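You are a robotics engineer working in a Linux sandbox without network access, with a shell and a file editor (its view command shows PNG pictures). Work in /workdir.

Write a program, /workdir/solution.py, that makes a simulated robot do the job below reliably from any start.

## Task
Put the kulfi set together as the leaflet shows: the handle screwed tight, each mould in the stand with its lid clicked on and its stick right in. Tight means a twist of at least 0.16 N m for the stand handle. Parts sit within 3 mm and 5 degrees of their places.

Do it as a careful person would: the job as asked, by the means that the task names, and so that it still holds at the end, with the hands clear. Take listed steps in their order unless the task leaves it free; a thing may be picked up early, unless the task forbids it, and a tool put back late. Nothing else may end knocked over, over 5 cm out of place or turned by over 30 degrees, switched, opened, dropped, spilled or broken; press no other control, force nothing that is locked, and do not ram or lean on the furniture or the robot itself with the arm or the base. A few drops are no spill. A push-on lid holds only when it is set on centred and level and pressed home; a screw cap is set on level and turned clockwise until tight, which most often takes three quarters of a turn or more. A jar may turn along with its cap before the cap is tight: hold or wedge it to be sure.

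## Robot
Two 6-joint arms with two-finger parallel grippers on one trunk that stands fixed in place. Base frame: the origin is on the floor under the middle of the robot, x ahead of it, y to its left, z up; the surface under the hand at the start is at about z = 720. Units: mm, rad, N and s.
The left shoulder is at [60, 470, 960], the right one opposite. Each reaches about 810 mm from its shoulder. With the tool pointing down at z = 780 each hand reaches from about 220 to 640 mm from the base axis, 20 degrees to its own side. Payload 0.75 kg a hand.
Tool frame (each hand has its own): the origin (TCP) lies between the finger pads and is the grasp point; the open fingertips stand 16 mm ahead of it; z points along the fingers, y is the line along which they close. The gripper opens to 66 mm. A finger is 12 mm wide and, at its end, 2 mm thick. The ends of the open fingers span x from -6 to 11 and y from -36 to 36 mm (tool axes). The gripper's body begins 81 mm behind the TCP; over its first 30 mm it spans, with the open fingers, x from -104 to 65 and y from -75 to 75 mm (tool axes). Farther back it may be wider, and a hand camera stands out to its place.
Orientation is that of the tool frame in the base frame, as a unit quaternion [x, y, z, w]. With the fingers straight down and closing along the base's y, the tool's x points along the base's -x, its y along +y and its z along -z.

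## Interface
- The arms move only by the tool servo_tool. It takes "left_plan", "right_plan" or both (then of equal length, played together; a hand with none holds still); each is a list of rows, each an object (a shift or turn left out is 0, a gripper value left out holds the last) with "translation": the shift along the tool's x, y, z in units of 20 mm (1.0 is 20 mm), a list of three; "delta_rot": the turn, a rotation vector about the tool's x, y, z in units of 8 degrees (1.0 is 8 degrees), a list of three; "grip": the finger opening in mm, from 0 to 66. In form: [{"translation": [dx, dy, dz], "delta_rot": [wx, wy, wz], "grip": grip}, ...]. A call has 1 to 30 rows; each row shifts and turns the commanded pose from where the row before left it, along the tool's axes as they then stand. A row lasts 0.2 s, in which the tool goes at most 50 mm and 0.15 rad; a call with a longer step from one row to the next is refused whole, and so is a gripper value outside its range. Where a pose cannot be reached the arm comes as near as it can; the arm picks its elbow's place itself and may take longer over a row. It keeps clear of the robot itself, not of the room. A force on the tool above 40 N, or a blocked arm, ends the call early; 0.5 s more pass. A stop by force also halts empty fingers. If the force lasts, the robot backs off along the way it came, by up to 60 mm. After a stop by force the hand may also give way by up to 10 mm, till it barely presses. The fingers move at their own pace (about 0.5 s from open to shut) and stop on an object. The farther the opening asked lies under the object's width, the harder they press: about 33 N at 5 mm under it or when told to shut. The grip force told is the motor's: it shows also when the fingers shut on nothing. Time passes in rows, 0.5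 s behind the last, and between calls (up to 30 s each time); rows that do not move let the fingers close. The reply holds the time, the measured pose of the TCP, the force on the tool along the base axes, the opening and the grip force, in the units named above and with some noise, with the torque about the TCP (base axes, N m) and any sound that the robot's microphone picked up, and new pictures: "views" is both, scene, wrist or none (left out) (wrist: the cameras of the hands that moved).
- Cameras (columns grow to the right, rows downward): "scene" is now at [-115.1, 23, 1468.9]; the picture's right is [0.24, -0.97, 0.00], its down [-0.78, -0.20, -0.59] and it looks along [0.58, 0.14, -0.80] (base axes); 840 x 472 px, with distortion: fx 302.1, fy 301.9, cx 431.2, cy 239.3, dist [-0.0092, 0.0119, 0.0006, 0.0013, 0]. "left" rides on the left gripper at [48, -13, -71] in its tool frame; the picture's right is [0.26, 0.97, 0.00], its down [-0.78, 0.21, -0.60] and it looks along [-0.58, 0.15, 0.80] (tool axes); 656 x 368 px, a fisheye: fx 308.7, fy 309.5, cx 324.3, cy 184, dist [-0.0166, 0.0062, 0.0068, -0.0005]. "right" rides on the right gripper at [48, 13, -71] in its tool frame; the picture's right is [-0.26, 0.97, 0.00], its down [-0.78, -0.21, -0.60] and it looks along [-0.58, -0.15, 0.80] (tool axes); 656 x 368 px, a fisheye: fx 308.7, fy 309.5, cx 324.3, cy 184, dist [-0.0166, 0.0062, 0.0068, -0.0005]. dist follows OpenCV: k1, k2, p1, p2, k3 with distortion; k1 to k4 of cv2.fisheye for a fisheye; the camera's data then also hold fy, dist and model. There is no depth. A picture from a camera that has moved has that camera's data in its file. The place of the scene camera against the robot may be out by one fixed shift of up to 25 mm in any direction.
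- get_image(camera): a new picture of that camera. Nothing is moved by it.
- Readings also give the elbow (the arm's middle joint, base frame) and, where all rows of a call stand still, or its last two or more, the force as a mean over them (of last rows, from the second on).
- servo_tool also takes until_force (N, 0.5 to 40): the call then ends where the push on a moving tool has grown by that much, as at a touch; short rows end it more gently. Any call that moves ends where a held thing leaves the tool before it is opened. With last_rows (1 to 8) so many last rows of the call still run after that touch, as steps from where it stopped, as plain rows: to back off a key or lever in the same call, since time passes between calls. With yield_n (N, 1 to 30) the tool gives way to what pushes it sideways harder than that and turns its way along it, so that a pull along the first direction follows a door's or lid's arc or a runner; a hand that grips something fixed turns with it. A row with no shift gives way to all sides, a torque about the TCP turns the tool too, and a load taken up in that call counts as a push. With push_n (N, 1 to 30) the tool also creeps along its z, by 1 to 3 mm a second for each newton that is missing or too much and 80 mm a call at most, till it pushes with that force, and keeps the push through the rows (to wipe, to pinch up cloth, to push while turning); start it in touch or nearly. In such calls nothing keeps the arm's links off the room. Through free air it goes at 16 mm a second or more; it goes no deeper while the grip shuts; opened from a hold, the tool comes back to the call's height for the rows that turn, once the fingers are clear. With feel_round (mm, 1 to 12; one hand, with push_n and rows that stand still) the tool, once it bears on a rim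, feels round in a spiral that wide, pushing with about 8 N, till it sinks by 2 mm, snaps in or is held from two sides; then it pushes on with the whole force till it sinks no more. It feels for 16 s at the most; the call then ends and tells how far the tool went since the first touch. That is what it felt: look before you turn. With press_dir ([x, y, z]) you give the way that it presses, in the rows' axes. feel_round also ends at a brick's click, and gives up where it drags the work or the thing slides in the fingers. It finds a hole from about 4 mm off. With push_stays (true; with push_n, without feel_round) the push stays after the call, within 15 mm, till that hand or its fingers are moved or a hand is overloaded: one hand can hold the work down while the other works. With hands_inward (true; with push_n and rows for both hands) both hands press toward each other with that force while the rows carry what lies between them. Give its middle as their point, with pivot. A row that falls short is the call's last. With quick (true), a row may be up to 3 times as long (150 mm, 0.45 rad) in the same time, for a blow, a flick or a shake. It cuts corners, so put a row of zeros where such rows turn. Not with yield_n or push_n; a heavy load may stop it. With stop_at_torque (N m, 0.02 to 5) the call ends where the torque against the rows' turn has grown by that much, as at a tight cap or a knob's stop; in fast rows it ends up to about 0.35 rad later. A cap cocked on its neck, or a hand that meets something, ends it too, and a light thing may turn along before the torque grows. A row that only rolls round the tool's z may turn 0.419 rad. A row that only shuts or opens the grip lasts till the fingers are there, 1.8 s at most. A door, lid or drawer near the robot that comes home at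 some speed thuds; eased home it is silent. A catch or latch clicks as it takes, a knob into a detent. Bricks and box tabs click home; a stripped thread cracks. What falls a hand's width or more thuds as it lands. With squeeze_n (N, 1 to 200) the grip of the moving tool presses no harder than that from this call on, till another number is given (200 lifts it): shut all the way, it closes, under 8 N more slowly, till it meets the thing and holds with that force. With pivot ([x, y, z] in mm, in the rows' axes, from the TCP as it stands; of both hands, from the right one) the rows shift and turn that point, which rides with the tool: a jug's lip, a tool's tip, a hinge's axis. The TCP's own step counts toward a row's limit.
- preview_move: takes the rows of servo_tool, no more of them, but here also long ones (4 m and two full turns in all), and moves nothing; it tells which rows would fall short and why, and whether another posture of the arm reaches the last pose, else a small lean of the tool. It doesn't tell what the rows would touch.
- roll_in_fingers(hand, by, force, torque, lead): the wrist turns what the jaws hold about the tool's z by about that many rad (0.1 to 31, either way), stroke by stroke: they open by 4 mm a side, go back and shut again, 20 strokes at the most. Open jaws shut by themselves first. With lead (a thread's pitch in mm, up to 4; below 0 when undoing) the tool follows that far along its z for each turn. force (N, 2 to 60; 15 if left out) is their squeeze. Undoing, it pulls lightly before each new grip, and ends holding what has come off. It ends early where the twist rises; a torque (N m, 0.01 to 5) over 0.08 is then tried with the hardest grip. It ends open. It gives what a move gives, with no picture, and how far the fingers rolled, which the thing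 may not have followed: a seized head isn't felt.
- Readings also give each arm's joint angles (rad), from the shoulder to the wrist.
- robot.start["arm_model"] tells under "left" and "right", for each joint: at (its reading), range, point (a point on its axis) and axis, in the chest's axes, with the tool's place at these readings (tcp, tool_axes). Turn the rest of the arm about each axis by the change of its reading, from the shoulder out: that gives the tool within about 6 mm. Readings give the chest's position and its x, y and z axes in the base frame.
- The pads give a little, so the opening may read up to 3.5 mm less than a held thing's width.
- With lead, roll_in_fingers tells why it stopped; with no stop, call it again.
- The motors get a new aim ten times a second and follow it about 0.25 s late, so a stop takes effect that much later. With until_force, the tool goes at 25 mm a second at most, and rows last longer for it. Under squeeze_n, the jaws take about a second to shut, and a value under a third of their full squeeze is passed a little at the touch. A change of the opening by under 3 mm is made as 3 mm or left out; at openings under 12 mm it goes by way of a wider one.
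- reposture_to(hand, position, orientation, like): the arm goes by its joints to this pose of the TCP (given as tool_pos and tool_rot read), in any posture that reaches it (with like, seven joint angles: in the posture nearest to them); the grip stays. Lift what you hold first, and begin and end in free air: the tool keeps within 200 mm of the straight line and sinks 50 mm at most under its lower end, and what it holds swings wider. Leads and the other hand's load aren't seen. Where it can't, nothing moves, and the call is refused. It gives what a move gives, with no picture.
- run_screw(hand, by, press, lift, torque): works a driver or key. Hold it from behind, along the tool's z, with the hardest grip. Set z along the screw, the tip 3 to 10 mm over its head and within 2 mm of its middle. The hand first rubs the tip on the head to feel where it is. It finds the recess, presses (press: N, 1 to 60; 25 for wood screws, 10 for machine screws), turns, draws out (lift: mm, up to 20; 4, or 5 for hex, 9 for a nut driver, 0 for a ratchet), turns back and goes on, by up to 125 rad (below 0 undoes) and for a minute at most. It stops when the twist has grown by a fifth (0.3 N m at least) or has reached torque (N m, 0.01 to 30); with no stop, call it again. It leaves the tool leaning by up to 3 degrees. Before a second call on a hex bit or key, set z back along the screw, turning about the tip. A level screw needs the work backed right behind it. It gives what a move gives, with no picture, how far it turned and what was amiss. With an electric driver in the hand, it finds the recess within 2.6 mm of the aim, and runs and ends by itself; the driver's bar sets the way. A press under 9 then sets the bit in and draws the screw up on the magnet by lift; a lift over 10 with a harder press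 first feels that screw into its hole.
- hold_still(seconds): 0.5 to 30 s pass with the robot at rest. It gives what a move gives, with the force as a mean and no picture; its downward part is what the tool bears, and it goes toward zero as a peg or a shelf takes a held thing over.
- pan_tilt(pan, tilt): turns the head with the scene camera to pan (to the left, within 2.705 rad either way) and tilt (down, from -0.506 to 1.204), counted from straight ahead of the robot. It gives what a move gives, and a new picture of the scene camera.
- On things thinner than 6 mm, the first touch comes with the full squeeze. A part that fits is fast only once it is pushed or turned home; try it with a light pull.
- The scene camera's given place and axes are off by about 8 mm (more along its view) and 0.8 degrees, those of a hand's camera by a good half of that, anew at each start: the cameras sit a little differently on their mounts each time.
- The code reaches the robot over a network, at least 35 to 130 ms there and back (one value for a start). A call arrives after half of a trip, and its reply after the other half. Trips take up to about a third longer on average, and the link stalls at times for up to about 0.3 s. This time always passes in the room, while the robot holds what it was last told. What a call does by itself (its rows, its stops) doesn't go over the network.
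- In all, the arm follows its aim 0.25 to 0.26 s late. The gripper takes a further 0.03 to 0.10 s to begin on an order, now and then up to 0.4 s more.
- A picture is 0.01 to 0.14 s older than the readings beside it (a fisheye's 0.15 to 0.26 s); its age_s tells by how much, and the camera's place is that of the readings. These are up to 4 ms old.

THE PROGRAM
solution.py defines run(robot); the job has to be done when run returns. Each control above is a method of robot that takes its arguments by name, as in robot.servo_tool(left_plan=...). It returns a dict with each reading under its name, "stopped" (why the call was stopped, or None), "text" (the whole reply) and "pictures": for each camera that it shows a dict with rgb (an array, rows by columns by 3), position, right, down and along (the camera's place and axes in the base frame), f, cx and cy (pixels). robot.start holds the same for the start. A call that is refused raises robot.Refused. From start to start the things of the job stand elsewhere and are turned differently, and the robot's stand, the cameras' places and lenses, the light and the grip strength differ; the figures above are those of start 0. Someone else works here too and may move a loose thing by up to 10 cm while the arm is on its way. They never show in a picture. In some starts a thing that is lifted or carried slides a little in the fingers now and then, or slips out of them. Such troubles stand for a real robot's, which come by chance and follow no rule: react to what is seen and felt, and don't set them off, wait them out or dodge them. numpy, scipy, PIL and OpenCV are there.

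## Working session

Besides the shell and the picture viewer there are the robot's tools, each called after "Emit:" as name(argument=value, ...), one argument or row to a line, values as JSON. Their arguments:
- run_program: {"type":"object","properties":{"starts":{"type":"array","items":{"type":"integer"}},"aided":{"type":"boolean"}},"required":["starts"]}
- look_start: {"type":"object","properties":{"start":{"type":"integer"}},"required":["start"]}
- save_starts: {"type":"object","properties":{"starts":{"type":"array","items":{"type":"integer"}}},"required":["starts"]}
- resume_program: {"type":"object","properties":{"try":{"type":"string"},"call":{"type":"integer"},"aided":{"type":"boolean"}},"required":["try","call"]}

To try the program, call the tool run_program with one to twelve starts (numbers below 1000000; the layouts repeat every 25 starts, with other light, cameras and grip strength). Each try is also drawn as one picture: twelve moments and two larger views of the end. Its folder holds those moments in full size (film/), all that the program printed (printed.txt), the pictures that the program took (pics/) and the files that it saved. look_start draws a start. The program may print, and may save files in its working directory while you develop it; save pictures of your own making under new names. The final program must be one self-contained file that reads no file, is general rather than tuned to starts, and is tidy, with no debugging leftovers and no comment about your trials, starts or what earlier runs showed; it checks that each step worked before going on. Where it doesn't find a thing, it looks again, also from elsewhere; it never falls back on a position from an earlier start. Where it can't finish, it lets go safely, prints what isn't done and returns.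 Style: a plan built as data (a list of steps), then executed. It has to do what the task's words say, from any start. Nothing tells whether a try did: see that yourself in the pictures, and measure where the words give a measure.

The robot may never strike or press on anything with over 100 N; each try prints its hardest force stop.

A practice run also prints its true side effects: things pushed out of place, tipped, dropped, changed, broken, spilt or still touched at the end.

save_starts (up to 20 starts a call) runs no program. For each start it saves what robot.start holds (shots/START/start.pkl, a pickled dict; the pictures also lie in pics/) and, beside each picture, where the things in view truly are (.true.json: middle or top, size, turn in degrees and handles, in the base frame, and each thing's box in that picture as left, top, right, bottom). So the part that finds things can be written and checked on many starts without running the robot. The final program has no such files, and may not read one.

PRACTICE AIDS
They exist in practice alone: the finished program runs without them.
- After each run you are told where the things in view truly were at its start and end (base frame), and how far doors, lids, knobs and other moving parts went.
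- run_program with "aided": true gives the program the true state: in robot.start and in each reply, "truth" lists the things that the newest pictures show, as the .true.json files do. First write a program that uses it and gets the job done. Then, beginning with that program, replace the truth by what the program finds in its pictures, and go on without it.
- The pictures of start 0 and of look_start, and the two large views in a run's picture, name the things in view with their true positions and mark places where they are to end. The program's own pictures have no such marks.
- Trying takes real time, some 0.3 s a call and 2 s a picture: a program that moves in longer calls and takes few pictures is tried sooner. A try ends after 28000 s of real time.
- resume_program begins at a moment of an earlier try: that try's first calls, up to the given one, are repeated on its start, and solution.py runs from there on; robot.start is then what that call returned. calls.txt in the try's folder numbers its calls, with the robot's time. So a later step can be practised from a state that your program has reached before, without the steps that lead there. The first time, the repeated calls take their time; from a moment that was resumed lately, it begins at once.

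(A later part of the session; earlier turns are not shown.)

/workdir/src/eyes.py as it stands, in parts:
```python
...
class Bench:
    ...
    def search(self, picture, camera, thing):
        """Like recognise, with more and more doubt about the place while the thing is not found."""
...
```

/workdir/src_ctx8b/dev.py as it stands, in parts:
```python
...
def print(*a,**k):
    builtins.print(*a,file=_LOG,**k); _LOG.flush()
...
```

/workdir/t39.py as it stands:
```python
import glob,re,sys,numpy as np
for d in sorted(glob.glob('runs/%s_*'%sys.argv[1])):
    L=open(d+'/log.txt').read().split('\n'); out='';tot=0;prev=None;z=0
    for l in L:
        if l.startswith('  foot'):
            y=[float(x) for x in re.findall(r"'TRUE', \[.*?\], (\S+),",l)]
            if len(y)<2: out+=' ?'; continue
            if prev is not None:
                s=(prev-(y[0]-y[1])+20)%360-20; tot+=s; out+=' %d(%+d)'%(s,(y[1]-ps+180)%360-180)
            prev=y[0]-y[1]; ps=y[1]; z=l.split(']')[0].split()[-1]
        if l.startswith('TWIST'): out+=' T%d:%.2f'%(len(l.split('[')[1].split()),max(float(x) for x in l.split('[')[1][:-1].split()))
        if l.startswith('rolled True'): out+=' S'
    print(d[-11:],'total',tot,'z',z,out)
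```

Emit:
run_program(
  starts=[21,88,89,46,71,63,64,45],
  aided=true,
)

```text
start 21: the program ran to its end; ended at 1223 s after 735 calls; force stops 0; side effects: none; picture: runs/036_start21/film.png
truly, at the start (base frame, mm): kulfi stand middle [488.0, -43.0, 754.0], turned -151.0 degrees; kulfi mould middle [311.0, 12.0, 765.0], turned 53.0 degrees; kulfi stick middle [507.0, -258.0, 785.0], turned -85.0 degrees; kulfi mould middle [364.0, 138.0, 765.0], turned -26.0 degrees; kulfi stick middle [511.0, -308.0, 785.0], turned -85.0 degrees; kulfi mould middle [462.0, 136.0, 765.0], turned -151.0 degrees; kulfi stick middle [515.0, -358.0, 785.0], turned -85.0 degrees; kulfi mould middle [395.0, 223.0, 765.0], turned -99.0 degrees; kulfi stick middle [518.0, -407.0, 785.0], turned -85.0 degrees; mould lid middle [261.0, -223.0, 731.0], turned -136.0 degrees; mould lid middle [206.0, -325.0, 731.0], turned -103.0 degrees; mould lid middle [420.0, -211.0, 731.0], turned -118.0 degrees; mould lid middle [358.0, -356.0, 731.0], turned -78.0 degrees; stand handle middle [570.0, 116.0, 785.0], turned -103.0 degrees; stick block middle [513.0, -332.0, 740.0], turned -85.0 degrees
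truly, at the end (base frame, mm): kulfi stand middle [339.0, -31.0, 754.0], turned 107.0 degrees; kulfi mould middle [286.0, -3.0, 773.0], turned -14.0 degrees; kulfi stick middle [286.0, -4.0, 811.0], turned -152.0 degrees; kulfi mould middle [391.0, -60.0, 773.0], turned -130.0 degrees; kulfi stick middle [311.0, -83.0, 811.0], turned -101.0 degrees; kulfi mould middle [367.0, 21.0, 773.0], turned 154.0 degrees; kulfi stick middle [367.0, 21.0, 811.0], turned -96.0 degrees; kulfi mould middle [311.0, -83.0, 773.0], turned 66.0 degrees; kulfi stick middle [391.0, -60.0, 811.0], turned -116.0 degrees; mould lid middle [286.0, -3.0, 818.0], turned 153.0 degrees; mould lid middle [311.0, -83.0, 818.0], turned 98.0 degrees; mould lid middle [367.0, 21.0, 818.0], turned 67.0 degrees; mould lid middle [391.0, -60.0, 818.0], turned 54.0 degrees; stand handle middle [339.0, -31.0, 839.0], turned 178.0 degrees; stick block middle [513.0, -332.0, 740.0], turned -85.0 degrees
TROUBLE 79 t 144.0 set the handle on the stand: the handle does not go in
TROUBLE 248 t 438.2 put mould 3 in the stand: PRETEND LOOSE
TROUBLE 469 t 793.9 click lid 3 on: the lid is not where it was
TROUBLE 665 t 1095.4 put stick 4 in: PRETEND LOOSE
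The kulfi set is put together.

start 88: the program ran to its end; ended at 1261 s after 789 calls; force stops 1, the hardest at 40 N; side effects: none; picture: runs/036_start88/film.png
truly, at the start (base frame, mm): kulfi stand middle [511.0, -18.0, 754.0], turned -149.0 degrees; kulfi mould middle [292.0, 57.0, 765.0], turned -65.0 degrees; kulfi stick middle [522.0, -212.0, 785.0], turned -82.0 degrees; kulfi mould middle [309.0, 370.0, 765.0], turned 164.0 degrees; kulfi stick middle [528.0, -262.0, 785.0], turned -82.0 degrees; kulfi mould middle [491.0, 177.0, 765.0], turned -148.0 degrees; kulfi stick middle [535.0, -311.0, 785.0], turned -82.0 degrees; kulfi mould middle [415.0, 131.0, 765.0], turned 12.0 degrees; kulfi stick middle [540.0, -360.0, 785.0], turned -82.0 degrees; mould lid middle [338.0, -110.0, 731.0], turned -106.0 degrees; mould lid middle [313.0, -184.0, 731.0], turned -86.0 degrees; mould lid middle [418.0, -166.0, 731.0], turned -77.0 degrees; mould lid middle [403.0, -254.0, 731.0], turned -77.0 degrees; stand handle middle [566.0, 209.0, 785.0], turned -56.0 degrees; stick block middle [531.0, -285.0, 740.0], turned -82.0 degrees
truly, at the end (base frame, mm): kulfi stand middle [324.0, -16.0, 754.0], turned -107.0 degrees; kulfi mould middle [352.0, -68.0, 773.0], turned 67.0 degrees; kulfi stick middle [297.0, 37.0, 811.0], turned 142.0 degrees; kulfi mould middle [376.0, 12.0, 773.0], turned -82.0 degrees; kulfi stick middle [376.0, 13.0, 811.0], turned 100.0 degrees; kulfi mould middle [272.0, -44.0, 773.0], turned -61.0 degrees; kulfi stick middle [271.0, -44.0, 811.0], turned -124.0 degrees; kulfi mould middle [296.0, 37.0, 773.0], turned 73.0 degrees; kulfi stick middle [352.0, -69.0, 811.0], turned -12.0 degrees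; mould lid middle [352.0, -68.0, 818.0], turned -82.0 degrees; mould lid middle [296.0, 37.0, 818.0], turned 163.0 degrees; mould lid middle [272.0, -44.0, 818.0], turned -66.0 degrees; mould lid middle [376.0, 12.0, 818.0], turned 92.0 degrees; stand handle middle [324.0, -16.0, 839.0], turned -9.0 degrees; stick block middle [531.0, -285.0, 740.0], turned -82.0 degrees
TROUBLE 61 t 117.8 set the handle on the stand: stopped in row 5 (right hand): the force on the tool passed its limit at 40 N (the
TROUBLE 330 t 549.9 put mould 4 in the stand: PRETEND LOOSE
TROUBLE 665 t 1069.3 put stick 3 in: PRETEND LOOSE
The kulfi set is put together.

start 89: the program ran to its end; ended at 1213 s after 735 calls; force stops 0; side effects: none; picture: runs/036_start89/film.png
truly, at the start (base frame, mm): kulfi stand middle [459.0, 73.0, 754.0], turned 154.0 degrees; kulfi mould middle [314.0, 286.0, 765.0], turned 68.0 degrees; kulfi stick middle [506.0, -83.0, 785.0], turned -83.0 degrees; kulfi mould middle [342.0, 402.0, 765.0], turned 143.0 degrees; kulfi stick middle [512.0, -132.0, 785.0], turned -83.0 degrees; kulfi mould middle [306.0, 172.0, 765.0], turned -99.0 degrees; kulfi stick middle [518.0, -182.0, 785.0], turned -83.0 degrees; kulfi mould middle [472.0, 292.0, 765.0], turned 54.0 degrees; kulfi stick middle [522.0, -231.0, 785.0], turned -83.0 degrees; mould lid middle [303.0, -56.0, 731.0], turned -64.0 degrees; mould lid middle [260.0, -153.0, 731.0], turned -77.0 degrees; mould lid middle [423.0, -78.0, 731.0], turned -108.0 degrees; mould lid middle [366.0, -176.0, 731.0], turned -84.0 degrees; stand handle middle [557.0, 250.0, 785.0], turned -114.0 degrees; stick block middle [515.0, -156.0, 740.0], turned -83.0 degrees
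truly, at the end (base frame, mm): kulfi stand middle [318.0, -25.0, 754.0], turned -96.0 degrees; kulfi mould middle [280.0, 21.0, 773.0], turned 144.0 degrees; kulfi stick middle [280.0, 21.0, 811.0], turned -137.0 degrees; kulfi mould middle [364.0, 11.0, 773.0], turned 180.0 degrees; kulfi stick middle [364.0, 11.0, 811.0], turned 57.0 degrees; kulfi mould middle [355.0, -71.0, 773.0], turned -16.0 degrees; kulfi stick middle [271.0, -62.0, 811.0], turned -96.0 degrees; kulfi mould middle [271.0, -62.0, 773.0], turned 62.0 degrees; kulfi stick middle [355.0, -71.0, 811.0], turned -18.0 degrees; mould lid middle [280.0, 21.0, 818.0], turned -39.0 degrees; mould lid middle [271.0, -62.0, 818.0], turned -158.0 degrees; mould lid middle [364.0, 11.0, 818.0], turned -19.0 degrees; mould lid middle [355.0, -71.0, 818.0], turned 48.0 degrees; stand handle middle [318.0, -25.0, 839.0], turned -26.0 degrees
TROUBLE 231 t 401.3 put mould 3 in the stand: PRETEND LOOSE
TROUBLE 400 t 668.5 click lid 2 on: the lid is not where it was
TROUBLE 642 t 1051.8 put stick 4 in: PRETEND LOOSE
The kulfi set is put together.

start 46: the program ran to its end; ended at 1205 s after 751 calls; force stops 0; side effects: none; picture: runs/036_start46/film.png
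truly, at the start (base frame, mm): kulfi stand middle [488.0, -43.0, 754.0], turned -151.0 degrees; kulfi mould middle [311.0, 12.0, 765.0], turned 53.0 degrees; kulfi stick middle [507.0, -258.0, 785.0], turned -85.0 degrees; kulfi mould middle [364.0, 138.0, 765.0], turned -26.0 degrees; kulfi stick middle [511.0, -308.0, 785.0], turned -85.0 degrees; kulfi mould middle [462.0, 136.0, 765.0], turned -151.0 degrees; kulfi stick middle [515.0, -358.0, 785.0], turned -85.0 degrees; kulfi mould middle [395.0, 223.0, 765.0], turned -99.0 degrees; kulfi stick middle [518.0, -407.0, 785.0], turned -85.0 degrees; mould lid middle [261.0, -223.0, 731.0], turned -136.0 degrees; mould lid middle [206.0, -325.0, 731.0], turned -103.0 degrees; mould lid middle [420.0, -211.0, 731.0], turned -118.0 degrees; mould lid middle [358.0, -356.0, 731.0], turned -78.0 degrees; stand handle middle [570.0, 116.0, 785.0], turned -103.0 degrees; stick block middle [513.0, -332.0, 740.0], turned -85.0 degrees; leaflet middle [746.0, -222.0, 853.0], turned -96.0 degrees
truly, at the end (base frame, mm): kulfi stand middle [331.0, -29.0, 754.0], turned 1.0 degrees; kulfi mould middle [289.0, -71.0, 773.0], turned -118.0 degrees; kulfi stick middle [288.0, 12.0, 811.0], turned 151.0 degrees; kulfi mould middle [372.0, 14.0, 773.0], turned -179.0 degrees; kulfi stick middle [372.0, 14.0, 811.0], turned 106.0 degrees; kulfi mould middle [373.0, -71.0, 773.0], turned 31.0 degrees; kulfi stick middle [288.0, -71.0, 811.0], turned -142.0 degrees; kulfi mould middle [288.0, 12.0, 773.0], turned -82.0 degrees; kulfi stick middle [373.0, -71.0, 811.0], turned 1.0 degrees; mould lid middle [288.0, 12.0, 818.0], turned 80.0 degrees; mould lid middle [372.0, 14.0, 818.0], turned 0.0 degrees; mould lid middle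 [373.0, -71.0, 818.0], turned -83.0 degrees; mould lid middle [289.0, -71.0, 818.0], turned -55.0 degrees; stand handle middle [331.0, -29.0, 839.0], turned 57.0 degrees; stick block middle [513.0, -332.0, 740.0], turned -85.0 degrees
TROUBLE 229 t 393.4 put mould 3 in the stand: PRETEND LOOSE
TROUBLE 632 t 1020.4 put stick 3 in: PRETEND LOOSE
The kulfi set is put together.

start 71: the program ran to its end; ended at 1190 s after 749 calls; force stops 0; side effects: none; picture: runs/036_start71/film.png
truly, at the start (base frame, mm): kulfi stand middle [488.0, -43.0, 754.0], turned -151.0 degrees; kulfi mould middle [311.0, 12.0, 765.0], turned 53.0 degrees; kulfi stick middle [507.0, -258.0, 785.0], turned -85.0 degrees; kulfi mould middle [364.0, 138.0, 765.0], turned -26.0 degrees; kulfi stick middle [511.0, -308.0, 785.0], turned -85.0 degrees; kulfi mould middle [462.0, 136.0, 765.0], turned -151.0 degrees; kulfi stick middle [515.0, -358.0, 785.0], turned -85.0 degrees; kulfi mould middle [395.0, 224.0, 765.0], turned -99.0 degrees; kulfi stick middle [518.0, -407.0, 785.0], turned -85.0 degrees; mould lid middle [261.0, -223.0, 731.0], turned -136.0 degrees; mould lid middle [206.0, -325.0, 731.0], turned -103.0 degrees; mould lid middle [420.0, -211.0, 731.0], turned -118.0 degrees; mould lid middle [358.0, -356.0, 731.0], turned -78.0 degrees; stand handle middle [570.0, 116.0, 785.0], turned -103.0 degrees; stick block middle [513.0, -332.0, 740.0], turned -85.0 degrees
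truly, at the end (base frame, mm): kulfi stand middle [328.0, -17.0, 754.0], turned -15.0 degrees; kulfi mould middle [357.0, -69.0, 773.0], turned 135.0 degrees; kulfi stick middle [298.0, 35.0, 811.0], turned 145.0 degrees; kulfi mould middle [298.0, 35.0, 773.0], turned 33.0 degrees; kulfi stick middle [379.0, 14.0, 811.0], turned 82.0 degrees; kulfi mould middle [277.0, -46.0, 773.0], turned -75.0 degrees; kulfi stick middle [277.0, -46.0, 811.0], turned -121.0 degrees; kulfi mould middle [379.0, 14.0, 773.0], turned -132.0 degrees; kulfi stick middle [357.0, -68.0, 811.0], turned -11.0 degrees; mould lid middle [298.0, 35.0, 818.0], turned 73.0 degrees; mould lid middle [379.0, 14.0, 818.0], turned -26.0 degrees; mould lid middle [277.0, -46.0, 818.0], turned -149.0 degrees; mould lid middle [357.0, -69.0, 818.0], turned -139.0 degrees; stand handle middle [328.0, -17.0, 839.0], turned -48.0 degrees; stick block middle [513.0, -332.0, 740.0], turned -85.0 degrees
TROUBLE 234 t 411.3 put mould 3 in the stand: PRETEND LOOSE
TROUBLE 352 t 601.4 click lid 1 on: the lid is not where it was
TROUBLE 551 t 896.2 put stick 1 in: the stick does not go in
TROUBLE 627 t 999.4 put stick 3 in: PRETEND LOOSE
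The kulfi set is put together.

start 63: the program ran to its end; ended at 1146 s after 713 calls; force stops 0; side effects: none; picture: runs/036_start63/film.png
truly, at the start (base frame, mm): kulfi stand middle [511.0, -18.0, 754.0], turned -149.0 degrees; kulfi mould middle [292.0, 57.0, 765.0], turned -65.0 degrees; kulfi stick middle [522.0, -212.0, 785.0], turned -82.0 degrees; kulfi mould middle [309.0, 370.0, 765.0], turned 164.0 degrees; kulfi stick middle [528.0, -262.0, 785.0], turned -82.0 degrees; kulfi mould middle [491.0, 178.0, 765.0], turned -148.0 degrees; kulfi stick middle [535.0, -311.0, 785.0], turned -82.0 degrees; kulfi mould middle [414.0, 131.0, 765.0], turned 12.0 degrees; kulfi stick middle [540.0, -360.0, 785.0], turned -82.0 degrees; mould lid middle [338.0, -110.0, 731.0], turned -106.0 degrees; mould lid middle [313.0, -184.0, 731.0], turned -86.0 degrees; mould lid middle [419.0, -166.0, 731.0], turned -77.0 degrees; mould lid middle [403.0, -254.0, 731.0], turned -77.0 degrees; stand handle middle [566.0, 209.0, 785.0], turned -56.0 degrees; stick block middle [531.0, -285.0, 740.0], turned -82.0 degrees; leaflet middle [748.0, 116.0, 853.0], turned -89.0 degrees
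truly, at the end (base frame, mm): kulfi stand middle [319.0, -10.0, 754.0], turned -89.0 degrees; kulfi mould middle [361.0, -52.0, 773.0], turned 68.0 degrees; kulfi stick middle [361.0, -52.0, 811.0], turned -18.0 degrees; kulfi mould middle [360.0, 32.0, 773.0], turned -42.0 degrees; kulfi stick middle [277.0, -52.0, 811.0], turned -79.0 degrees; kulfi mould middle [277.0, -52.0, 773.0], turned -29.0 degrees; kulfi stick middle [360.0, 32.0, 811.0], turned -107.0 degrees; kulfi mould middle [277.0, 31.0, 773.0], turned 90.0 degrees; kulfi stick middle [277.0, 31.0, 811.0], turned 15.0 degrees; mould lid middle [360.0, 32.0, 818.0], turned 105.0 degrees; mould lid middle [361.0, -52.0, 818.0], turned 3.0 degrees; mould lid middle [277.0, 31.0, 818.0], turned 155.0 degrees; mould lid middle [277.0, -52.0, 818.0], turned -77.0 degrees; stand handle middle [319.0, -10.0, 839.0], turned 16.0 degrees; stick block middle [530.0, -285.0, 740.0], turned -82.0 degrees
TROUBLE 233 t 399.1 put mould 3 in the stand: PRETEND LOOSE
TROUBLE 637 t 1007.3 put stick 4 in: PRETEND LOOSE
The kulfi set is put together.

start 64: the program ran to its end; ended at 1156 s after 715 calls; force stops 0; side effects: none; picture: runs/036_start64/film.png
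truly, at the start (base frame, mm): kulfi stand middle [459.0, 73.0, 754.0], turned 154.0 degrees; kulfi mould middle [314.0, 286.0, 765.0], turned 68.0 degrees; kulfi stick middle [506.0, -83.0, 785.0], turned -83.0 degrees; kulfi mould middle [343.0, 402.0, 765.0], turned 143.0 degrees; kulfi stick middle [512.0, -133.0, 785.0], turned -83.0 degrees; kulfi mould middle [306.0, 172.0, 765.0], turned -99.0 degrees; kulfi stick middle [518.0, -182.0, 785.0], turned -83.0 degrees; kulfi mould middle [472.0, 292.0, 765.0], turned 54.0 degrees; kulfi stick middle [522.0, -231.0, 785.0], turned -83.0 degrees; mould lid middle [303.0, -56.0, 731.0], turned -64.0 degrees; mould lid middle [260.0, -153.0, 731.0], turned -77.0 degrees; mould lid middle [423.0, -78.0, 731.0], turned -108.0 degrees; mould lid middle [366.0, -176.0, 731.0], turned -84.0 degrees; stand handle middle [557.0, 250.0, 785.0], turned -114.0 degrees; stick block middle [515.0, -156.0, 740.0], turned -83.0 degrees; leaflet middle [716.0, 43.0, 853.0], turned -97.0 degrees
truly, at the end (base frame, mm): kulfi stand middle [334.0, -5.0, 754.0], turned 67.0 degrees; kulfi mould middle [279.0, -26.0, 773.0], turned -53.0 degrees; kulfi stick middle [357.0, -59.0, 811.0], turned -59.0 degrees; kulfi mould middle [389.0, 18.0, 773.0], turned 68.0 degrees; kulfi stick middle [278.0, -27.0, 811.0], turned -153.0 degrees; kulfi mould middle [357.0, -59.0, 773.0], turned 127.0 degrees; kulfi stick middle [389.0, 18.0, 811.0], turned 99.0 degrees; kulfi mould middle [312.0, 50.0, 773.0], turned -70.0 degrees; kulfi stick middle [312.0, 50.0, 811.0], turned 125.0 degrees; mould lid middle [357.0, -59.0, 818.0], turned 111.0 degrees; mould lid middle [389.0, 18.0, 818.0], turned 7.0 degrees; mould lid middle [279.0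, -26.0, 818.0], turned 132.0 degrees; mould lid middle [312.0, 50.0, 818.0], turned 155.0 degrees; stand handle middle [334.0, -5.0, 839.0], turned 126.0 degrees
TROUBLE 64 t 117.5 set the handle on the stand: the handle does not go in
TROUBLE 194 t 343.0 put mould 2 in the stand: PRETEND LOOSE
TROUBLE 586 t 960.2 put stick 3 in: PRETEND LOOSE
The kulfi set is put together.

start 45: the program ran to its end; ended at 1120 s after 699 calls; force stops 0; side effects: none; picture: runs/036_start45/film.png
truly, at the start (base frame, mm): kulfi stand middle [432.0, -42.0, 754.0], turned 71.0 degrees; kulfi mould middle [404.0, 110.0, 765.0], turned -106.0 degrees; kulfi stick middle [521.0, -293.0, 785.0], turned -98.0 degrees; kulfi mould middle [359.0, 271.0, 765.0], turned -120.0 degrees; kulfi stick middle [514.0, -342.0, 785.0], turned -98.0 degrees; kulfi mould middle [537.0, 113.0, 765.0], turned -72.0 degrees; kulfi stick middle [507.0, -392.0, 785.0], turned -98.0 degrees; kulfi mould middle [485.0, 218.0, 765.0], turned 100.0 degrees; kulfi stick middle [498.0, -440.0, 785.0], turned -98.0 degrees; mould lid middle [283.0, -164.0, 731.0], turned -98.0 degrees; mould lid middle [356.0, -229.0, 731.0], turned -130.0 degrees; mould lid middle [443.0, -214.0, 731.0], turned -124.0 degrees; mould lid middle [416.0, -334.0, 731.0], turned -115.0 degrees; stand handle middle [588.0, 34.0, 785.0], turned -76.0 degrees; stick block middle [510.0, -365.0, 740.0], turned -98.0 degrees; leaflet middle [741.0, -144.0, 853.0], turned -85.0 degrees
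truly, at the end (base frame, mm): kulfi stand middle [334.0, -47.0, 754.0], turned 119.0 degrees; kulfi mould middle [317.0, -104.0, 773.0], turned -61.0 degrees; kulfi stick middle [277.0, -31.0, 811.0], turned -137.0 degrees; kulfi mould middle [391.0, -64.0, 773.0], turned 87.0 degrees; kulfi stick middle [391.0, -64.0, 811.0], turned -107.0 degrees; kulfi mould middle [276.0, -31.0, 773.0], turned -60.0 degrees; kulfi stick middle [350.0, 10.0, 811.0], turned -78.0 degrees; kulfi mould middle [350.0, 10.0, 773.0], turned 58.0 degrees; kulfi stick middle [317.0, -104.0, 811.0], turned -100.0 degrees; mould lid middle [276.0, -31.0, 818.0], turned -153.0 degrees; mould lid middle [391.0, -64.0, 818.0], turned -11.0 degrees; mould lid middle [350.0, 10.0, 818.0], turned 73.0 degrees; mould lid middle [317.0, -104.0, 818.0], turned -106.0 degrees; stand handle middle [334.0, -47.0, 839.0], turned -47.0 degrees; stick block middle [510.0, -366.0, 740.0], turned -98.0 degrees
TROUBLE 249 t 431.5 put mould 4 in the stand: PRETEND LOOSE
TROUBLE 634 t 1018.8 put stick 4 in: PRETEND LOOSE
The kulfi set is put together.
```

```bash
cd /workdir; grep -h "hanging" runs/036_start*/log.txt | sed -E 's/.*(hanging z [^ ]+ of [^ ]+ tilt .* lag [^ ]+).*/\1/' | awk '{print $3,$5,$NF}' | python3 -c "
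import sys,numpy as np
a=np.array([[float(x) for x in l.split()] for l in sys.stdin]); print(len(a)); print(np.percentile(a,[0,2,10,50,90,98,100],axis=0))"; grep -n -B30 -A12 "TROUBLE 61" runs/036_start88/log.txt | cut -c1-260
```

```text
27-  CHECKPOINT s01 call 24 t 61.5
28-STAND [514.32 -16.99] [-173.87   46.59   -0.79] 15.0 ['mould']
29-  look 27 right stand n706 s0.66-0.03 x3; mould n119 s0.83-0.06 x1 | 
30-  look 29 right stand n550 s0.65-0.02 x1; mould n122 s0.81-0.06 x1 | 
31-  look 31 right stand n286 s0.66-0.03 x1; mould n122 s0.74-0.07 x1 | 
32-    miss [-0.9  1.   2.6]
33-    miss [-0.2  2.4  3. ]
34-    miss [-0.2  0.4 -0.7]
35-  look 36 right stand n532 s0.65-0.02 x1; mould n113 s0.71-0.11 x0 | 
36-  look 38 right mould n114 s0.76-0.09 x0 | 
37-  look 43 right mould n119 s0.88-0.10 x1 | 
38-   ('TRUE', [367.0, -357.0, 765.0], -156.0, 0, [720.0, 810.0], 'est', [369.9, -357.3, 762.5], 0.0)
39-  look 46 right stand n448 s0.68-0.04 x2 | 
40-  look 48 right stand n431 s0.66-0.03 x1 | 
41-  look 50 right stand n403 s0.64-0.03 x3 | 
42-    miss [ 0.5  1.6 -2.5]
43-    miss [-0.5 -0.2 -0.9]
44-    miss [ 0.  0. 15.]
45-    miss [-1.5 -2.6 -2.4]
46-  look 54 right stand n325 s0.61-0.07 x1 | 
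47-hanging z 17.6 of 17.3 tilt [0.01 0.  ] lag 0.005 t 108.3 tcp [513.99 -17.84 810.15] F [-13.7 -13.5  -5.6] M [ 0.09 -0.07  0.08] w 7.0 lag [-6. 14. -7.  1.  2.  2.]
48-  EXTRA 55 {'stops so far': '1, the hardest at 40 N', 'stopped in row 5 (right hand)': 'the force on the tool passed its limit at 40 N (the readings are from after the stop); the commanded pose is now the measured one'}
49-  EXTRA 56 {'stops so far': '1, the hardest at 40 N'}
50-  EXTRA 57 {'stops so far': '1, the hardest at 40 N'}
51-  EXTRA 58 {'stops so far': '1, the hardest at 40 N'}
52-down t 113.5 tcp [487.82 -18.79 792.6 ] F [11.8 13.3 -5.5] M [-0.05  0.09 -0.16] w 7.0 lag [ -0. -20.  20.  13.  -3. -19.]
53-  EXTRA 59 {'stops so far': '1, the hardest at 40 N'}
54-  EXTRA 60 {'stops so far': '1, the hardest at 40 N'}
55-  look 61 right stand n463 s0.70-0.06 x1 | 
56-   ('TRUE', [487.0, -17.0, 754.0], -153.0, 0, [720.0, 788.0], 'est', [490.1, -15.9, 751.5], 0.0)
57:TROUBLE 61 t 117.8 set the handle on the stand: stopped in row 5 (right hand): the force on the tool passed its limit at 40 N (the readings are from after the stop); the commanded pose is now the measured one
58-  CHECKPOINT s00 call 61 t 117.8
59-  CHECKPOINT s01 call 61 t 117.8
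60-STAND [490.06 -15.94] [-140.06   37.53   -0.52] 15.0 []
61-  EXTRA 62 {'stops so far': '1, the hardest at 40 N'}
62-  look 63 right stand n469 s0.70-0.03 x1 | 
63-  EXTRA 64 {'stops so far': '1, the hardest at 40 N'}
64-  look 65 right stand n464 s0.67-0.03 x0 | 
65-  EXTRA 66 {'stops so far': '1, the hardest at 40 N'}
66-  look 67 right stand n432 s0.65-0.03 x1 | 
67-    miss [-0.9 -1.2 -3.1]
68-  EXTRA 68 {'stops so far': '1, the hardest at 40 N'}
69-    miss [-0.5 -0.5 -1.1]Traceback (most recent call last):
  File "<string>", line 3, in <module>
    a=np.array([[float(x) for x in l.split()] for l in sys.stdin]); print(len(a)); print(np.percentile(a,[0,2,10,50,90,98,100],axis=0))
                 ~~~~~^^^
ValueError: could not convert string to float: '['
```

```bash
cd /workdir && cat src/arm.py src/room.py
```

```text
from spot import *  #dev
# ---------------------------------------------------------------- moving a soft arm exactly

# The lead, in rad, that a joint's aim needs against friction, and for each N m of weight that the joint bears.
FRICTION = np.array([5.3, 3.8, 3.4, 1.8, 2.0, 5.2]) / 1000
FRICTION_PER_LOAD = np.array([0.0, 1.1, 1.4, 0.0, 0.0, 0.0]) / 1000
SAG_PER_LOAD = np.array([0.0, -2.8, -1.8, -22.0, -18.0, 0.0]) / 1000
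STIFFNESS = np.array([75.0, 195.0, 205.0, 35.0, 75.0, 10.0]) * 1000
STILL = np.array([0.5, 0.6, 0.7, 0.8, 0.8, 2.0]) / 1000
ROW_UNITS, ROW_GRAIN = np.repeat([20.0, np.radians(8)], 3), 0.005
OPEN = 66.0


class Trouble(Exception):
    """A step did not go as it should."""


class NoWay(Trouble):
    """An arm cannot get to a pose; nothing has moved."""


def read_joints(reply, hand):
    """Joint angles, refined with the finer readings of the tool's and the elbow's places."""
    read = np.delete(reply[hand + "_joint angles"], 2) * MIRROR[hand]
    tool = pose(reply[hand + "_tool_pos"], Rotation.from_quat(reply[hand + "_tool_rot"]).as_matrix())
    T, points, axes = chain(hand, read)
    weight = np.repeat([10.0, 1250.0], 3)
    elbow = np.zeros((3, 6))
    elbow[:, :2] = np.cross(axes[:2], points[2] - points[0]).T
    A = np.vstack([jacobian(hand, read) * weight[:, None], 10 * elbow, 2500 * np.eye(6)])
    b = np.r_[difference(tool, T) * weight, 10 * (reply[hand + "_elbow"] - points[2]), np.zeros(6)]
    return read + np.linalg.lstsq(A, b, rcond=None)[0]


def between(A, B, step=25.0, turn=0.1):
    """Evenly spaced poses from just after A to B."""
    d = difference(B, A)
    n = int(max(1, np.ceil(np.linalg.norm(d[:3]) / step), np.ceil(np.linalg.norm(d[3:]) / turn)))
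    return [nudge(A, d * (i + 1) / n) for i in range(n)]


class Arm:
    """One arm. Each joint sticks until its aim leads it by more than its friction, so the aim gets that lead."""

    def __init__(self, robot, world, hand, on_reply):
        self.robot, self.hand, self.on_reply = robot, hand, on_reply
        self.tool = Tool(world, hand, read_joints(robot.start, hand))
        self.aim = forward(hand, self.tool.q)
        self.trim = np.zeros(6)
        mount = inv(self.aim) @ Picture(robot.start["pictures"][hand]).given
        self.camera = Frame(world, self.tool, mount, np.repeat([3.8, 0.006], 3))
        self.held, self.shut = None, False
        self.read(robot.start)

    @property
    def at(self):
        return self.tool.at

    @property
    def joints(self):
        return self.tool.true_joints(self.tool.q)

    def read(self, reply):
        self.tool.moved_to(read_joints(reply, self.hand))
        self.width = reply[self.hand + "_gripper_width"]
        self.force, self.moment = np.array(reply[self.hand + "_force"]), np.array(reply[self.hand + "_moment"])  #dev

    def send(self, aims, rest=1, grip=None, turn=0.14, **options):
        """Play tool aims as rows; returns why the arm was stopped, or None."""
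        rows = []
        dev = dict(hand=self.hand, q0=self.tool.q, a0=solve(self.hand, self.aim), aims=[solve(self.hand, T) for T in aims[-3:]])  #dev
        for target in aims:
            for T in between(self.aim, target, 45.0, turn):
                row = np.round(difference(inv(self.aim) @ T, np.eye(4)) / ROW_UNITS / ROW_GRAIN) * ROW_GRAIN
                rows.append({"translation": row[:3].tolist(), "delta_rot": row[3:].tolist()})
                T = self.aim @ nudge(np.eye(4), row * ROW_UNITS)
                self.aim = pose(T[:3, 3], rot(rotvec(T[:3, :3])))
        rows += [{"translation": [0.0, 0.0, 0.0]} for _ in range(rest)]
        if grip is not None:
            rows[0]["grip"] = float(np.clip(grip, 0, OPEN))
        for start in range(0, len(rows), 30):
            reply = self.robot.servo_tool(**{self.hand + "_plan": rows[start:start + 30]}, **options)
            self.on_reply(reply)
            if reply["stopped"]:
                self.stay()
                return reply["stopped"]
        dev_move(self, dev, rest)  #dev
        return None

    def stay(self):
        """Make the pose that is read the arm's aim, so that the aim is known again."""
        self.aim = forward(self.hand, self.tool.q)
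        with suppress(self.robot.Refused):
            self.on_reply(self.robot.reposture_to(
                hand=self.hand, position=self.aim[:3, 3].tolist(),
                orientation=Rotation.from_matrix(self.aim[:3, :3]).as_quat().tolist(),
                like=np.insert(self.tool.q * MIRROR[self.hand], 2, 0.0).tolist()))

    def sag(self, q):
        return self.trim + SAG_PER_LOAD * gravity_torques(self.hand, q)

    def friction(self, q):
        return FRICTION + FRICTION_PER_LOAD * np.abs(gravity_torques(self.hand, q))

    def lag(self):
        """How far the aim leads each joint, counted from the middle of the friction's band."""
        return solve(self.hand, self.aim) - self.tool.q - self.sag(self.tool.q)

    def learn_sag(self, way):
        """Correct the middle of the friction's band after a free move that ended with the joints going that way."""
        lag, friction = self.lag(), self.friction(self.tool.q)
        pushed = np.where(way != 0, way, np.sign(lag) * (np.abs(lag) > friction))
        error = np.clip(np.abs(pushed) * (lag - pushed * friction), -0.02, 0.02)
        self.trim = np.clip(self.trim + 0.6 * error, -0.05, 0.05)

    def track(self, joints, free=True):
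        """Follow true joint angles, one set a row."""
        last, way, aims = self.tool.q, np.zeros(6), []
        for q in map(self.tool.motor_joints, joints):
            moving = np.abs(q - last) > STILL
            turning = moving & (np.sign(q - last) != way)
            way = np.where(moving, np.sign(q - last), way)
            lead = self.sag(q) + way * self.friction(q)
            if turning[:3].any() and (not aims or np.abs(q - last).max() < 0.03):
                aims.append(forward(self.hand, last + lead))
            last = np.where(moving, q, last)
            aims.append(forward(self.hand, last + lead))
        stopped = self.send(aims, rest=2)
        if stopped:
            raise Trouble(stopped)
        if free and np.linalg.norm(forward(self.hand, joints[-1])[:3, 3] - self.at[:3, 3]) > 40:
            print("  short", forward(self.hand, joints[-1])[:3, 3], self.at[:3, 3], self.lag())  #dev
            self.stay()
            raise Trouble("the %s arm fell short" % self.hand)
        if free:
            self.learn_sag(way * moving)

    def move(self, *targets, step=10.0, free=True):
        """In straight lines through true tool poses."""
        poses = [T for A, B in zip((self.at,) + targets, targets) for T in between(A, B, step)]
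        joints = [inverse(self.hand, T) for T in poses]
        if any(q is None for q in joints):
            raise NoWay("a place is out of the %s arm's reach" % self.hand)
        self.track(joints, free)

    def creep(self, point, goal, free=True):
        """Shift the aim, without turning it, so that a point of the tool comes to goal."""
        before, lag, here = self.tool.q, self.lag(), apply(self.at, point)
        to_joints = np.linalg.inv(jacobian(self.hand, before))[:, :3]
        to_point = (carried(here - self.at[:3, 3]) @ jacobian(self.hand, self.tool.true_joints(before)))[:3]
        friction = np.maximum(self.friction(before), np.abs(lag))
        shift = wanted = goal - here
        for pitch in (2.0, 0.5, 0.15):
            shifts = shift + pitch * (np.indices((17, 17, 17)).reshape(3, -1).T - 8)
            lead = lag + shifts @ to_joints.T
            miss = (lead - np.clip(lead, -friction, friction)) @ to_point.T - wanted
            cost = (miss ** 2) @ (1, 1, 0.3) + 0.003 * ((shifts - wanted) ** 2).sum(1)
            shift = shifts[np.argmin(cost)]
        stopped = self.send(between(self.aim, shifted(self.aim, shift), 5.0), rest=2)
        if stopped:
            raise Trouble(stopped)
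        if free:
            moved = self.tool.q - before
            self.learn_sag(np.sign(moved) * (np.abs(moved) > 2 * STILL))

    def settle(self, point, goal, across=0.6, up=1.2, tries=5):
        for _ in range(tries):
            miss = goal - apply(self.at, point)
            print("    miss", miss.round(1))  #dev
            if np.hypot(miss[0], miss[1]) < across and abs(miss[2]) < up:
                break
            self.creep(point, goal)

    def give(self, force, point=0 * UP):
        """The lead that the joints need to bring a force to bear at a point of the tool."""
        return jacobian(self.hand, self.joints).T @ np.r_[force, np.cross(self.at[:3, :3] @ point, force)] / STIFFNESS

    def press(self, T, point, force):
        """Aim so that a point of the tool, held up at the tool pose T, pushes straight down with that force."""
        q = self.tool.motor_joints(solve(self.hand, T))
        aim = forward(self.hand, q + self.sag(q) + self.give(-force * UP, point))
        return self.send(between(self.aim, aim, 4.0))

    def roll(self, angle, turn=0.4, **options):
        """Turn the last joint alone."""
        count = int(np.ceil(abs(angle) / turn))
        aims = [self.aim @ pose(R=rot_z(angle * (i + 1) / count)) for i in range(count)]
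        return self.send(aims, turn=turn + 0.01, **options)

    def grip(self, width):
        self.shut = width == 0
        self.send([], grip=width)
from arm import *  #dev
from scipy.sparse.csgraph import dijkstra  #dev
# ---------------------------------------------------------------- things, and free ways between them

PAD_MIDDLE, PAD_END = np.array([0.5, 0.0, 4.0]), np.array([1.5, 0.0, 13.0])


class Kind:
    """What all things of one sort have in common.

    They are held with the pad point (tool axes) at grip_height, where they are grip_width wide;
    support is the share of their edges that a picture has to show.
    """

    def __init__(self, name, count, shape, looks, grip_height=0.0, grip_width=0.0, pad=PAD_MIDDLE, support=None):
        self.name, self.count, self.shape, self.looks, self.support = name, count, shape, looks, support
        self.grip_height, self.grip_width, self.pad = grip_height, grip_width, pad
        rings = [np.array([x, y, z]) + r * spokes(int(4 + 0.7 * r)) for x, y, r0, z0, r1, z1, _ in shape.cones
                 for r, z in np.linspace((r0, z0), (r1, z1), int(2 + (z1 - z0) / 12))]
        points = np.vstack([shape.edges[:, :3]] + rings)
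        self.cloud = points[np.unique(np.round(points / 5), axis=0, return_index=True)[1]]
        self.radius, self.height = np.hypot(points[:, 0], points[:, 1]).max(), points[:, 2].max()


STAND = Kind("stand", 1, stand_shape(), STAND_LOOKS, 62.0, 6.0, PAD_END, 0.4)
HANDLE = Kind("handle", 1, handle_shape(), HANDLE_LOOKS, 117.0, 27.4, PAD_MIDDLE, 0.32)
MOULD = Kind("mould", 4, mould_shape(), MOULD_LOOKS, 82.0, 42.0, PAD_MIDDLE, 0.29)
LID = Kind("lid", 4, lid_shape(), LID_LOOKS, 20.5, 16.8, PAD_END, 0.35)
STICK = Kind("stick", 4, stick_shape(), STICK_LOOKS, 100.0, 12.8, PAD_MIDDLE, 0.38)
BLOCK = Kind("stick block", 1, block_shape(), BLOCK_LOOKS, 30.0)
LEAFLET = Kind("leaflet", 1, leaflet_shape(), LEAFLET_LOOKS)
KINDS = (STAND, HANDLE, MOULD, LID, STICK, BLOCK, LEAFLET)


class Thing:
    """A thing that has yet to be found, or is at the place of its frame."""

    def __init__(self, world, kind):
        self.kind, self.frame = kind, Frame(world, world.table, np.eye(4), FIXED)
        self.found, self.seen = False, False

    @property
    def at(self):
        return self.frame.at

    def rides_on(self, frame):
        above = self.frame
        while above is not None and above is not frame:
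            above = getattr(above, "parent", None)
        return above is frame


FINGER = finger_solids(0.0).hulls[:2]
BODY = gripper_body()
BODY_CORNERS = np.vstack([box(*spans) for spans in GRIPPER_BOXES])
BODY_EDGES = np.vstack([box(*[np.linspace(*span, 9) if i == k else span for i, span in enumerate(spans)])
                        for spans in GRIPPER_BOXES for k in range(3)])
PLATFORM_FRONT, PLATFORM_TOP = 180.0, 838.0
PLATFORM = Shape()
PLATFORM.hull(box((-400, PLATFORM_FRONT), (-700, 700), (0, PLATFORM_TOP)))


def platform_gap(points):
    """The distance to the platform that the arms stand on."""
    return np.maximum(points[:, 0] - PLATFORM_FRONT, points[:, 2] - PLATFORM_TOP).min()


def arm_cloud(hand, q, width):
    """Balls (centre and radius) that cover an arm with room to spare."""
    T, joints, _ = chain(hand, q)
    fingers = [(0, side * (width / 2 + out), z) for side in (1, -1) for out, z in ((0, 10), (8, -15), (16, -45))]
    hand_points = apply(T, np.vstack([BODY_CORNERS, fingers]))
    links = np.vstack([np.linspace(joints[2], joints[3], 8), np.linspace(joints[3], apply(T, (0, 0, -110)), 3)])
    return np.vstack([np.insert(hand_points, 3, 35.0, axis=1), np.insert(links, 3, 75.0, axis=1)])


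class Space:
    """What an arm has to keep clear of: a floor, some things and further balls."""

    def __init__(self, things, balls=(), floor=TABLE_Z):
        self.floor = floor
        self.balls = np.vstack([np.insert(apply(t.at, t.kind.cloud), 3, 0.0, axis=1) for t in things]
                               + list(balls) + [np.zeros((1, 4))])

    def clearance(self, arm, q, width, load=None):
        """The least distance to the arm, its fingers at that opening and a load (kind, pose in the tool)."""
        T, joints, _ = chain(arm.hand, q)
        body, tips = apply(T, BODY_EDGES), box([2], (-width / 2, width / 2), [17])
        off, forearm = self.balls[:, :3] - joints[2], unit(joints[3] - joints[2])
        off -= np.outer(np.clip(off @ forearm, 0, FOREARM), forearm)
        gaps = [(np.linalg.norm(off, axis=1) - self.balls[:, 3]).min() - 40,
                body[:, 2].min() - self.floor, apply(T, tips)[:, 2].min() - self.floor + 6,
                platform_gap(apply(T, tips)) - 10]
        if platform_gap(body) < 50:
            as_read = forward(arm.hand, arm.tool.motor_joints(q))
            gaps += [platform_gap(body) + 8, platform_gap(apply(as_read, BODY_EDGES))]
        points = (self.balls[:, :3] - T[:3, 3]) @ T[:3, :3]
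        near = np.linalg.norm(points - (0, 0, -60), axis=1) - self.balls[:, 3] < 220
        if near.any():
            points, radii = points[near], self.balls[near, 3]
            folded = np.column_stack([points[:, 0], np.abs(points[:, 1]) - width / 2, points[:, 2]])
            for hulls, at in ((BODY.hulls, points), (FINGER, folded)):
                gaps += [((at @ planes[:, :3].T + planes[:, 3]).max(1) - radii).min() for planes in hulls]
            if load:
                x, y, z = apply(inv(load[1]), points).T
                gaps.append((np.max([np.hypot(x, y) - load[0].radius, -z, z - load[0].height], axis=0) - radii).min())
        if load:
            carried_points = apply(T @ load[1], load[0].cloud)
            gaps += [carried_points[:, 2].min() - self.floor, platform_gap(carried_points)]
        return min(gaps)

    def least(self, arm, poses, width, load=None, enough=0.0):
        """The least clearance over tool poses; -inf if one is out of reach."""
        joints = [inverse(arm.hand, T, EASY_REACH) for T in poses]
        gap = np.inf if all(q is not None for q in joints) else -np.inf
        for q in joints:
            if gap > enough:
                gap = min(gap, self.clearance(arm, q, width, load))
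        return gap


JOINT_TRAVEL = np.array([550.0, 550.0, 400.0, 200.0, 250.0, 200.0])


def joint_travel(a, b):
    return np.linalg.norm((b - a) * JOINT_TRAVEL)


def joint_steps(a, b, length):
    return np.linspace(a, b, 2 + int(joint_travel(a, b) / length))[1:]


def route(space, arm, start, goal, width, load, distance=18.0):
    """Corners of a short way in joint space that keeps its distance from everything, but for its ends."""
    def clearance(q):
        return space.clearance(arm, q, width, load)

    def clear(q):
        slack = [gap - 1 + distance / 120 * max(0.0, joint_travel(end, q) - 25) for end, gap in ends]
        return clearance(q) >= min(distance, *slack)

    ends = [(q, clearance(q)) for q in (start, goal)]
    detours = [shifted(forward(arm.hand, q), up * UP + rot_z(q[0]) @ (-back, aside, 0)) for q in (start, goal)
               for up in (0, 45, 100, 170) for back in (0, 50, 130, 220) for aside in (0, -90, 90)]
    nodes = [start, goal] + [q for q in (inverse(arm.hand, T, EASY_REACH) for T in detours) if q is not None]
    spots = np.array(nodes) * JOINT_TRAVEL
    cost, checked = np.linalg.norm(spots[:, None] - spots, axis=2) + 30, set()
    for i in range(2, len(nodes)):
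        if not clear(nodes[i]):
            cost[i] = cost[:, i] = 0
    while True:
        lengths, before = dijkstra(cost, indices=1, return_predecessors=True)
        if not np.isfinite(lengths[0]):
            if distance > 8:
                return route(space, arm, start, goal, width, load, 8.0)
            raise NoWay("the %s arm finds no free way" % arm.hand)
        way = [0]
        while way[-1] != 1:
            way.append(before[way[-1]])
        for i, j in zip(way, way[1:]):
            if (i, j) not in checked and not all(map(clear, joint_steps(nodes[i], nodes[j], 12.0))):
                cost[i, j] = cost[j, i] = 0
                break
            checked.add((i, j))
        else:
            return [nodes[i] for i in way]
```

```bash
cd /workdir && python3 - <<'E'
import re,glob,numpy as np
a=[]
for f in sorted(glob.glob('runs/036_start*/log.txt')):
    for l in open(f):
        m=re.search(r'hanging z (\S+) of (\S+) tilt \[(.*?)\] lag (\S+) t (\S+).*F \[(.*?)\].* w (\S+)',l)
        if m:
            t=[float(x) for x in m[3].split()]; F=[float(x) for x in m[6].split()]
            a.append([float(m[1]),float(m[2]),np.hypot(*t),float(m[4]),np.linalg.norm(F),float(m[7])])
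a=np.array(a); print(len(a)); np.set_printoptions(precision=3,suppress=True); print(np.percentile(a,[0,2,10,50,90,98,100],axis=0))
E
sed -n 69,95p runs/036_start88/log.txt | grep -v EXTRA | cut -c1-230; sed -n 50,60p runs/036_start88/calls.txt | cut -c1-250; ls runs/036_start88 | head -30; python3 t39.py 036
```

```text
154
[[ 4.6    5.2    0.    -0.027  9.067  7.   ]
 [ 7.118  7.706  0.    -0.021 11.475  7.   ]
 [ 8.43   8.5    0.    -0.012 14.404  7.1  ]
 [14.25  14.4    0.014 -0.001 18.864 26.4  ]
 [17.94  18.47   0.028  0.01  22.603 26.9  ]
 [19.894 19.8    0.036  0.018 23.08  27.   ]
 [21.3   21.1    0.045  0.021 24.468 27.   ]]
    miss [-0.5 -0.5 -1.1]
    miss [ 0.  0. 15.]
    miss [-2.6 -3.1 -5.7]
    miss [0.7 0.6 1.7]
  look 72 right stand n345 s0.63-0.06 x1 | 
hanging z 13.3 of 13.2 tilt [0.01 0.01] lag 0.015 t 130.9 tcp [487.41 -18.65 806.08] F [12.6 12.4 -8.9] M [-0.13  0.1   0.02] w 7.0 lag [ -6. -10.   7.   1.  -1.   1.]
  look 74 right stand n345 s0.64-0.06 x1 | 
hanging z 12.6 of 12.7 tilt [-0.01 -0.  ] lag 0.016 t 135.0 tcp [344.74  21.   805.38] F [  7.6  14.8 -12.1] M [0.05 0.04 0.11] w 7.0 lag [  4. -16.  10.  -5.  -0.   7.]
down t 138.7 tcp [343.57  18.88 793.5 ] F [ -9.  -18.6  10.3] M [0.2  0.02 0.04] w 7.0 lag [  7.  23. -10.  -6.  -9.  11.]
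  look 79 right stand n483 s0.69-0.06 x1 | 
   ('TRUE', [343.0, 19.0, 754.0], 176.0, 0, [720.0, 788.0], 'est', [346.2, 19.6, 751.7], 0.0)
CHOOSE handle left lean 12 pick 0.0 all 0.0
  look 82 left handle n84 s0.63-0.09 x3 | 
  look 84 left handle n110 s0.66-0.07 x4 | 
  look 86 left handle n126 s0.58-0.06 x3 | 
50 103.7 s get_image
51 105.0 s servo_tool
52 105.9 s servo_tool
53 108.3 s servo_tool
54 108.3 s get_image
55 110.0 s servo_tool
56 110.8 s reposture_to
57 112.3 s servo_tool
58 113.5 s servo_tool
59 115.3 s servo_tool
60 117.8 s servo_tool
calls.txt
film
film.png
fits.pkl
log.txt
o0009_right.jpg
o0010_right.jpg
o0012_right.jpg
o0014_right.jpg
o0016_left.jpg
o0018_left.jpg
o0020_left.jpg
o0022_left.jpg
o0024_right.jpg
o0027_right.jpg
o0029_right.jpg
o0031_right.jpg
o0036_right.jpg
o0038_right.jpg
o0043_right.jpg
o0046_right.jpg
o0048_right.jpg
o0050_right.jpg
o0054_right.jpg
o0061_right.jpg
o0063_right.jpg
o0065_right.jpg
o0067_right.jpg
o0072_right.jpg
o0074_right.jpg
036_start21 total 1440.0 z 53.85  315(+0) 314(+0) 316(+0) 315(+0) S 167(+2) S 13(+0) 0(+60) S -10(+0) S 10(+0) 0(-119) S -8(+0) S 8(+0)
036_start45 total 1439.0 z 54.02  315(-1) 314(+1) 316(-1) 315(+0) S 178(+0) S 1(+0) 0(-54) S -11(+0) 11(+0) S -10(+0) S 5(+0) 0(+103) S 2(+0) S 3(+0)
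036_start46 total 1440.0 z 53.91  314(+0) 314(-1) 314(+0) 316(+0) S 182(+2) S 0(+0) 0(-61) S -11(+0) 10(+0) S -13(+0) 14(+0) S 0(+0) S 0(+0) 0(-44) S 0(+0) S 0(+0)
036_start63 total 1441.0 z 53.83  316(+0) 314(+0) 315(+0) 314(+0) S 175(+0) S 7(+0) -1(-53) S -2(-1) S 2(+0) 1(+157) S -1(+0) S 1(+0)
036_start64 total 1441.0 z 53.28  316(-1) 314(+0) 316(+0) 314(+0) S 181(+0) S 0(+0) 0(+52) S 0(+10) S 0(+0) -1(-56) S 1(+0) S 0(+0)
036_start71 total 1440.0 z 53.65  313(+0) 315(+0) 315(+0) 315(+0) S 182(+4) S 0(+0) 0(+54) S -2(+0) S 2(-1) 0(+141) S -14(+0) S 14(+0)
036_start88 total 1440.0 z 53.93  316(+0) 314(+0) 317(+0) 315(+0) S 167(-2) 11(+0) S 0(+0) 0(+0) S -3(+10) S 0(+0) 0(+50) S -12(+0) S 15(+0) 0(+128) S 1(-1) S -1(-2)
036_start89 total 1431.0 z 54.11  317(+0) 313(+0) 316(+0) 314(+0) S 180(-3) 0(+0) S 0(+7) S 0(+0) 1(+59) S -8(+4) S 7(-1) 0(+31) S 1(+0) -1(-1) S -14(+0) S 5(+0)
```

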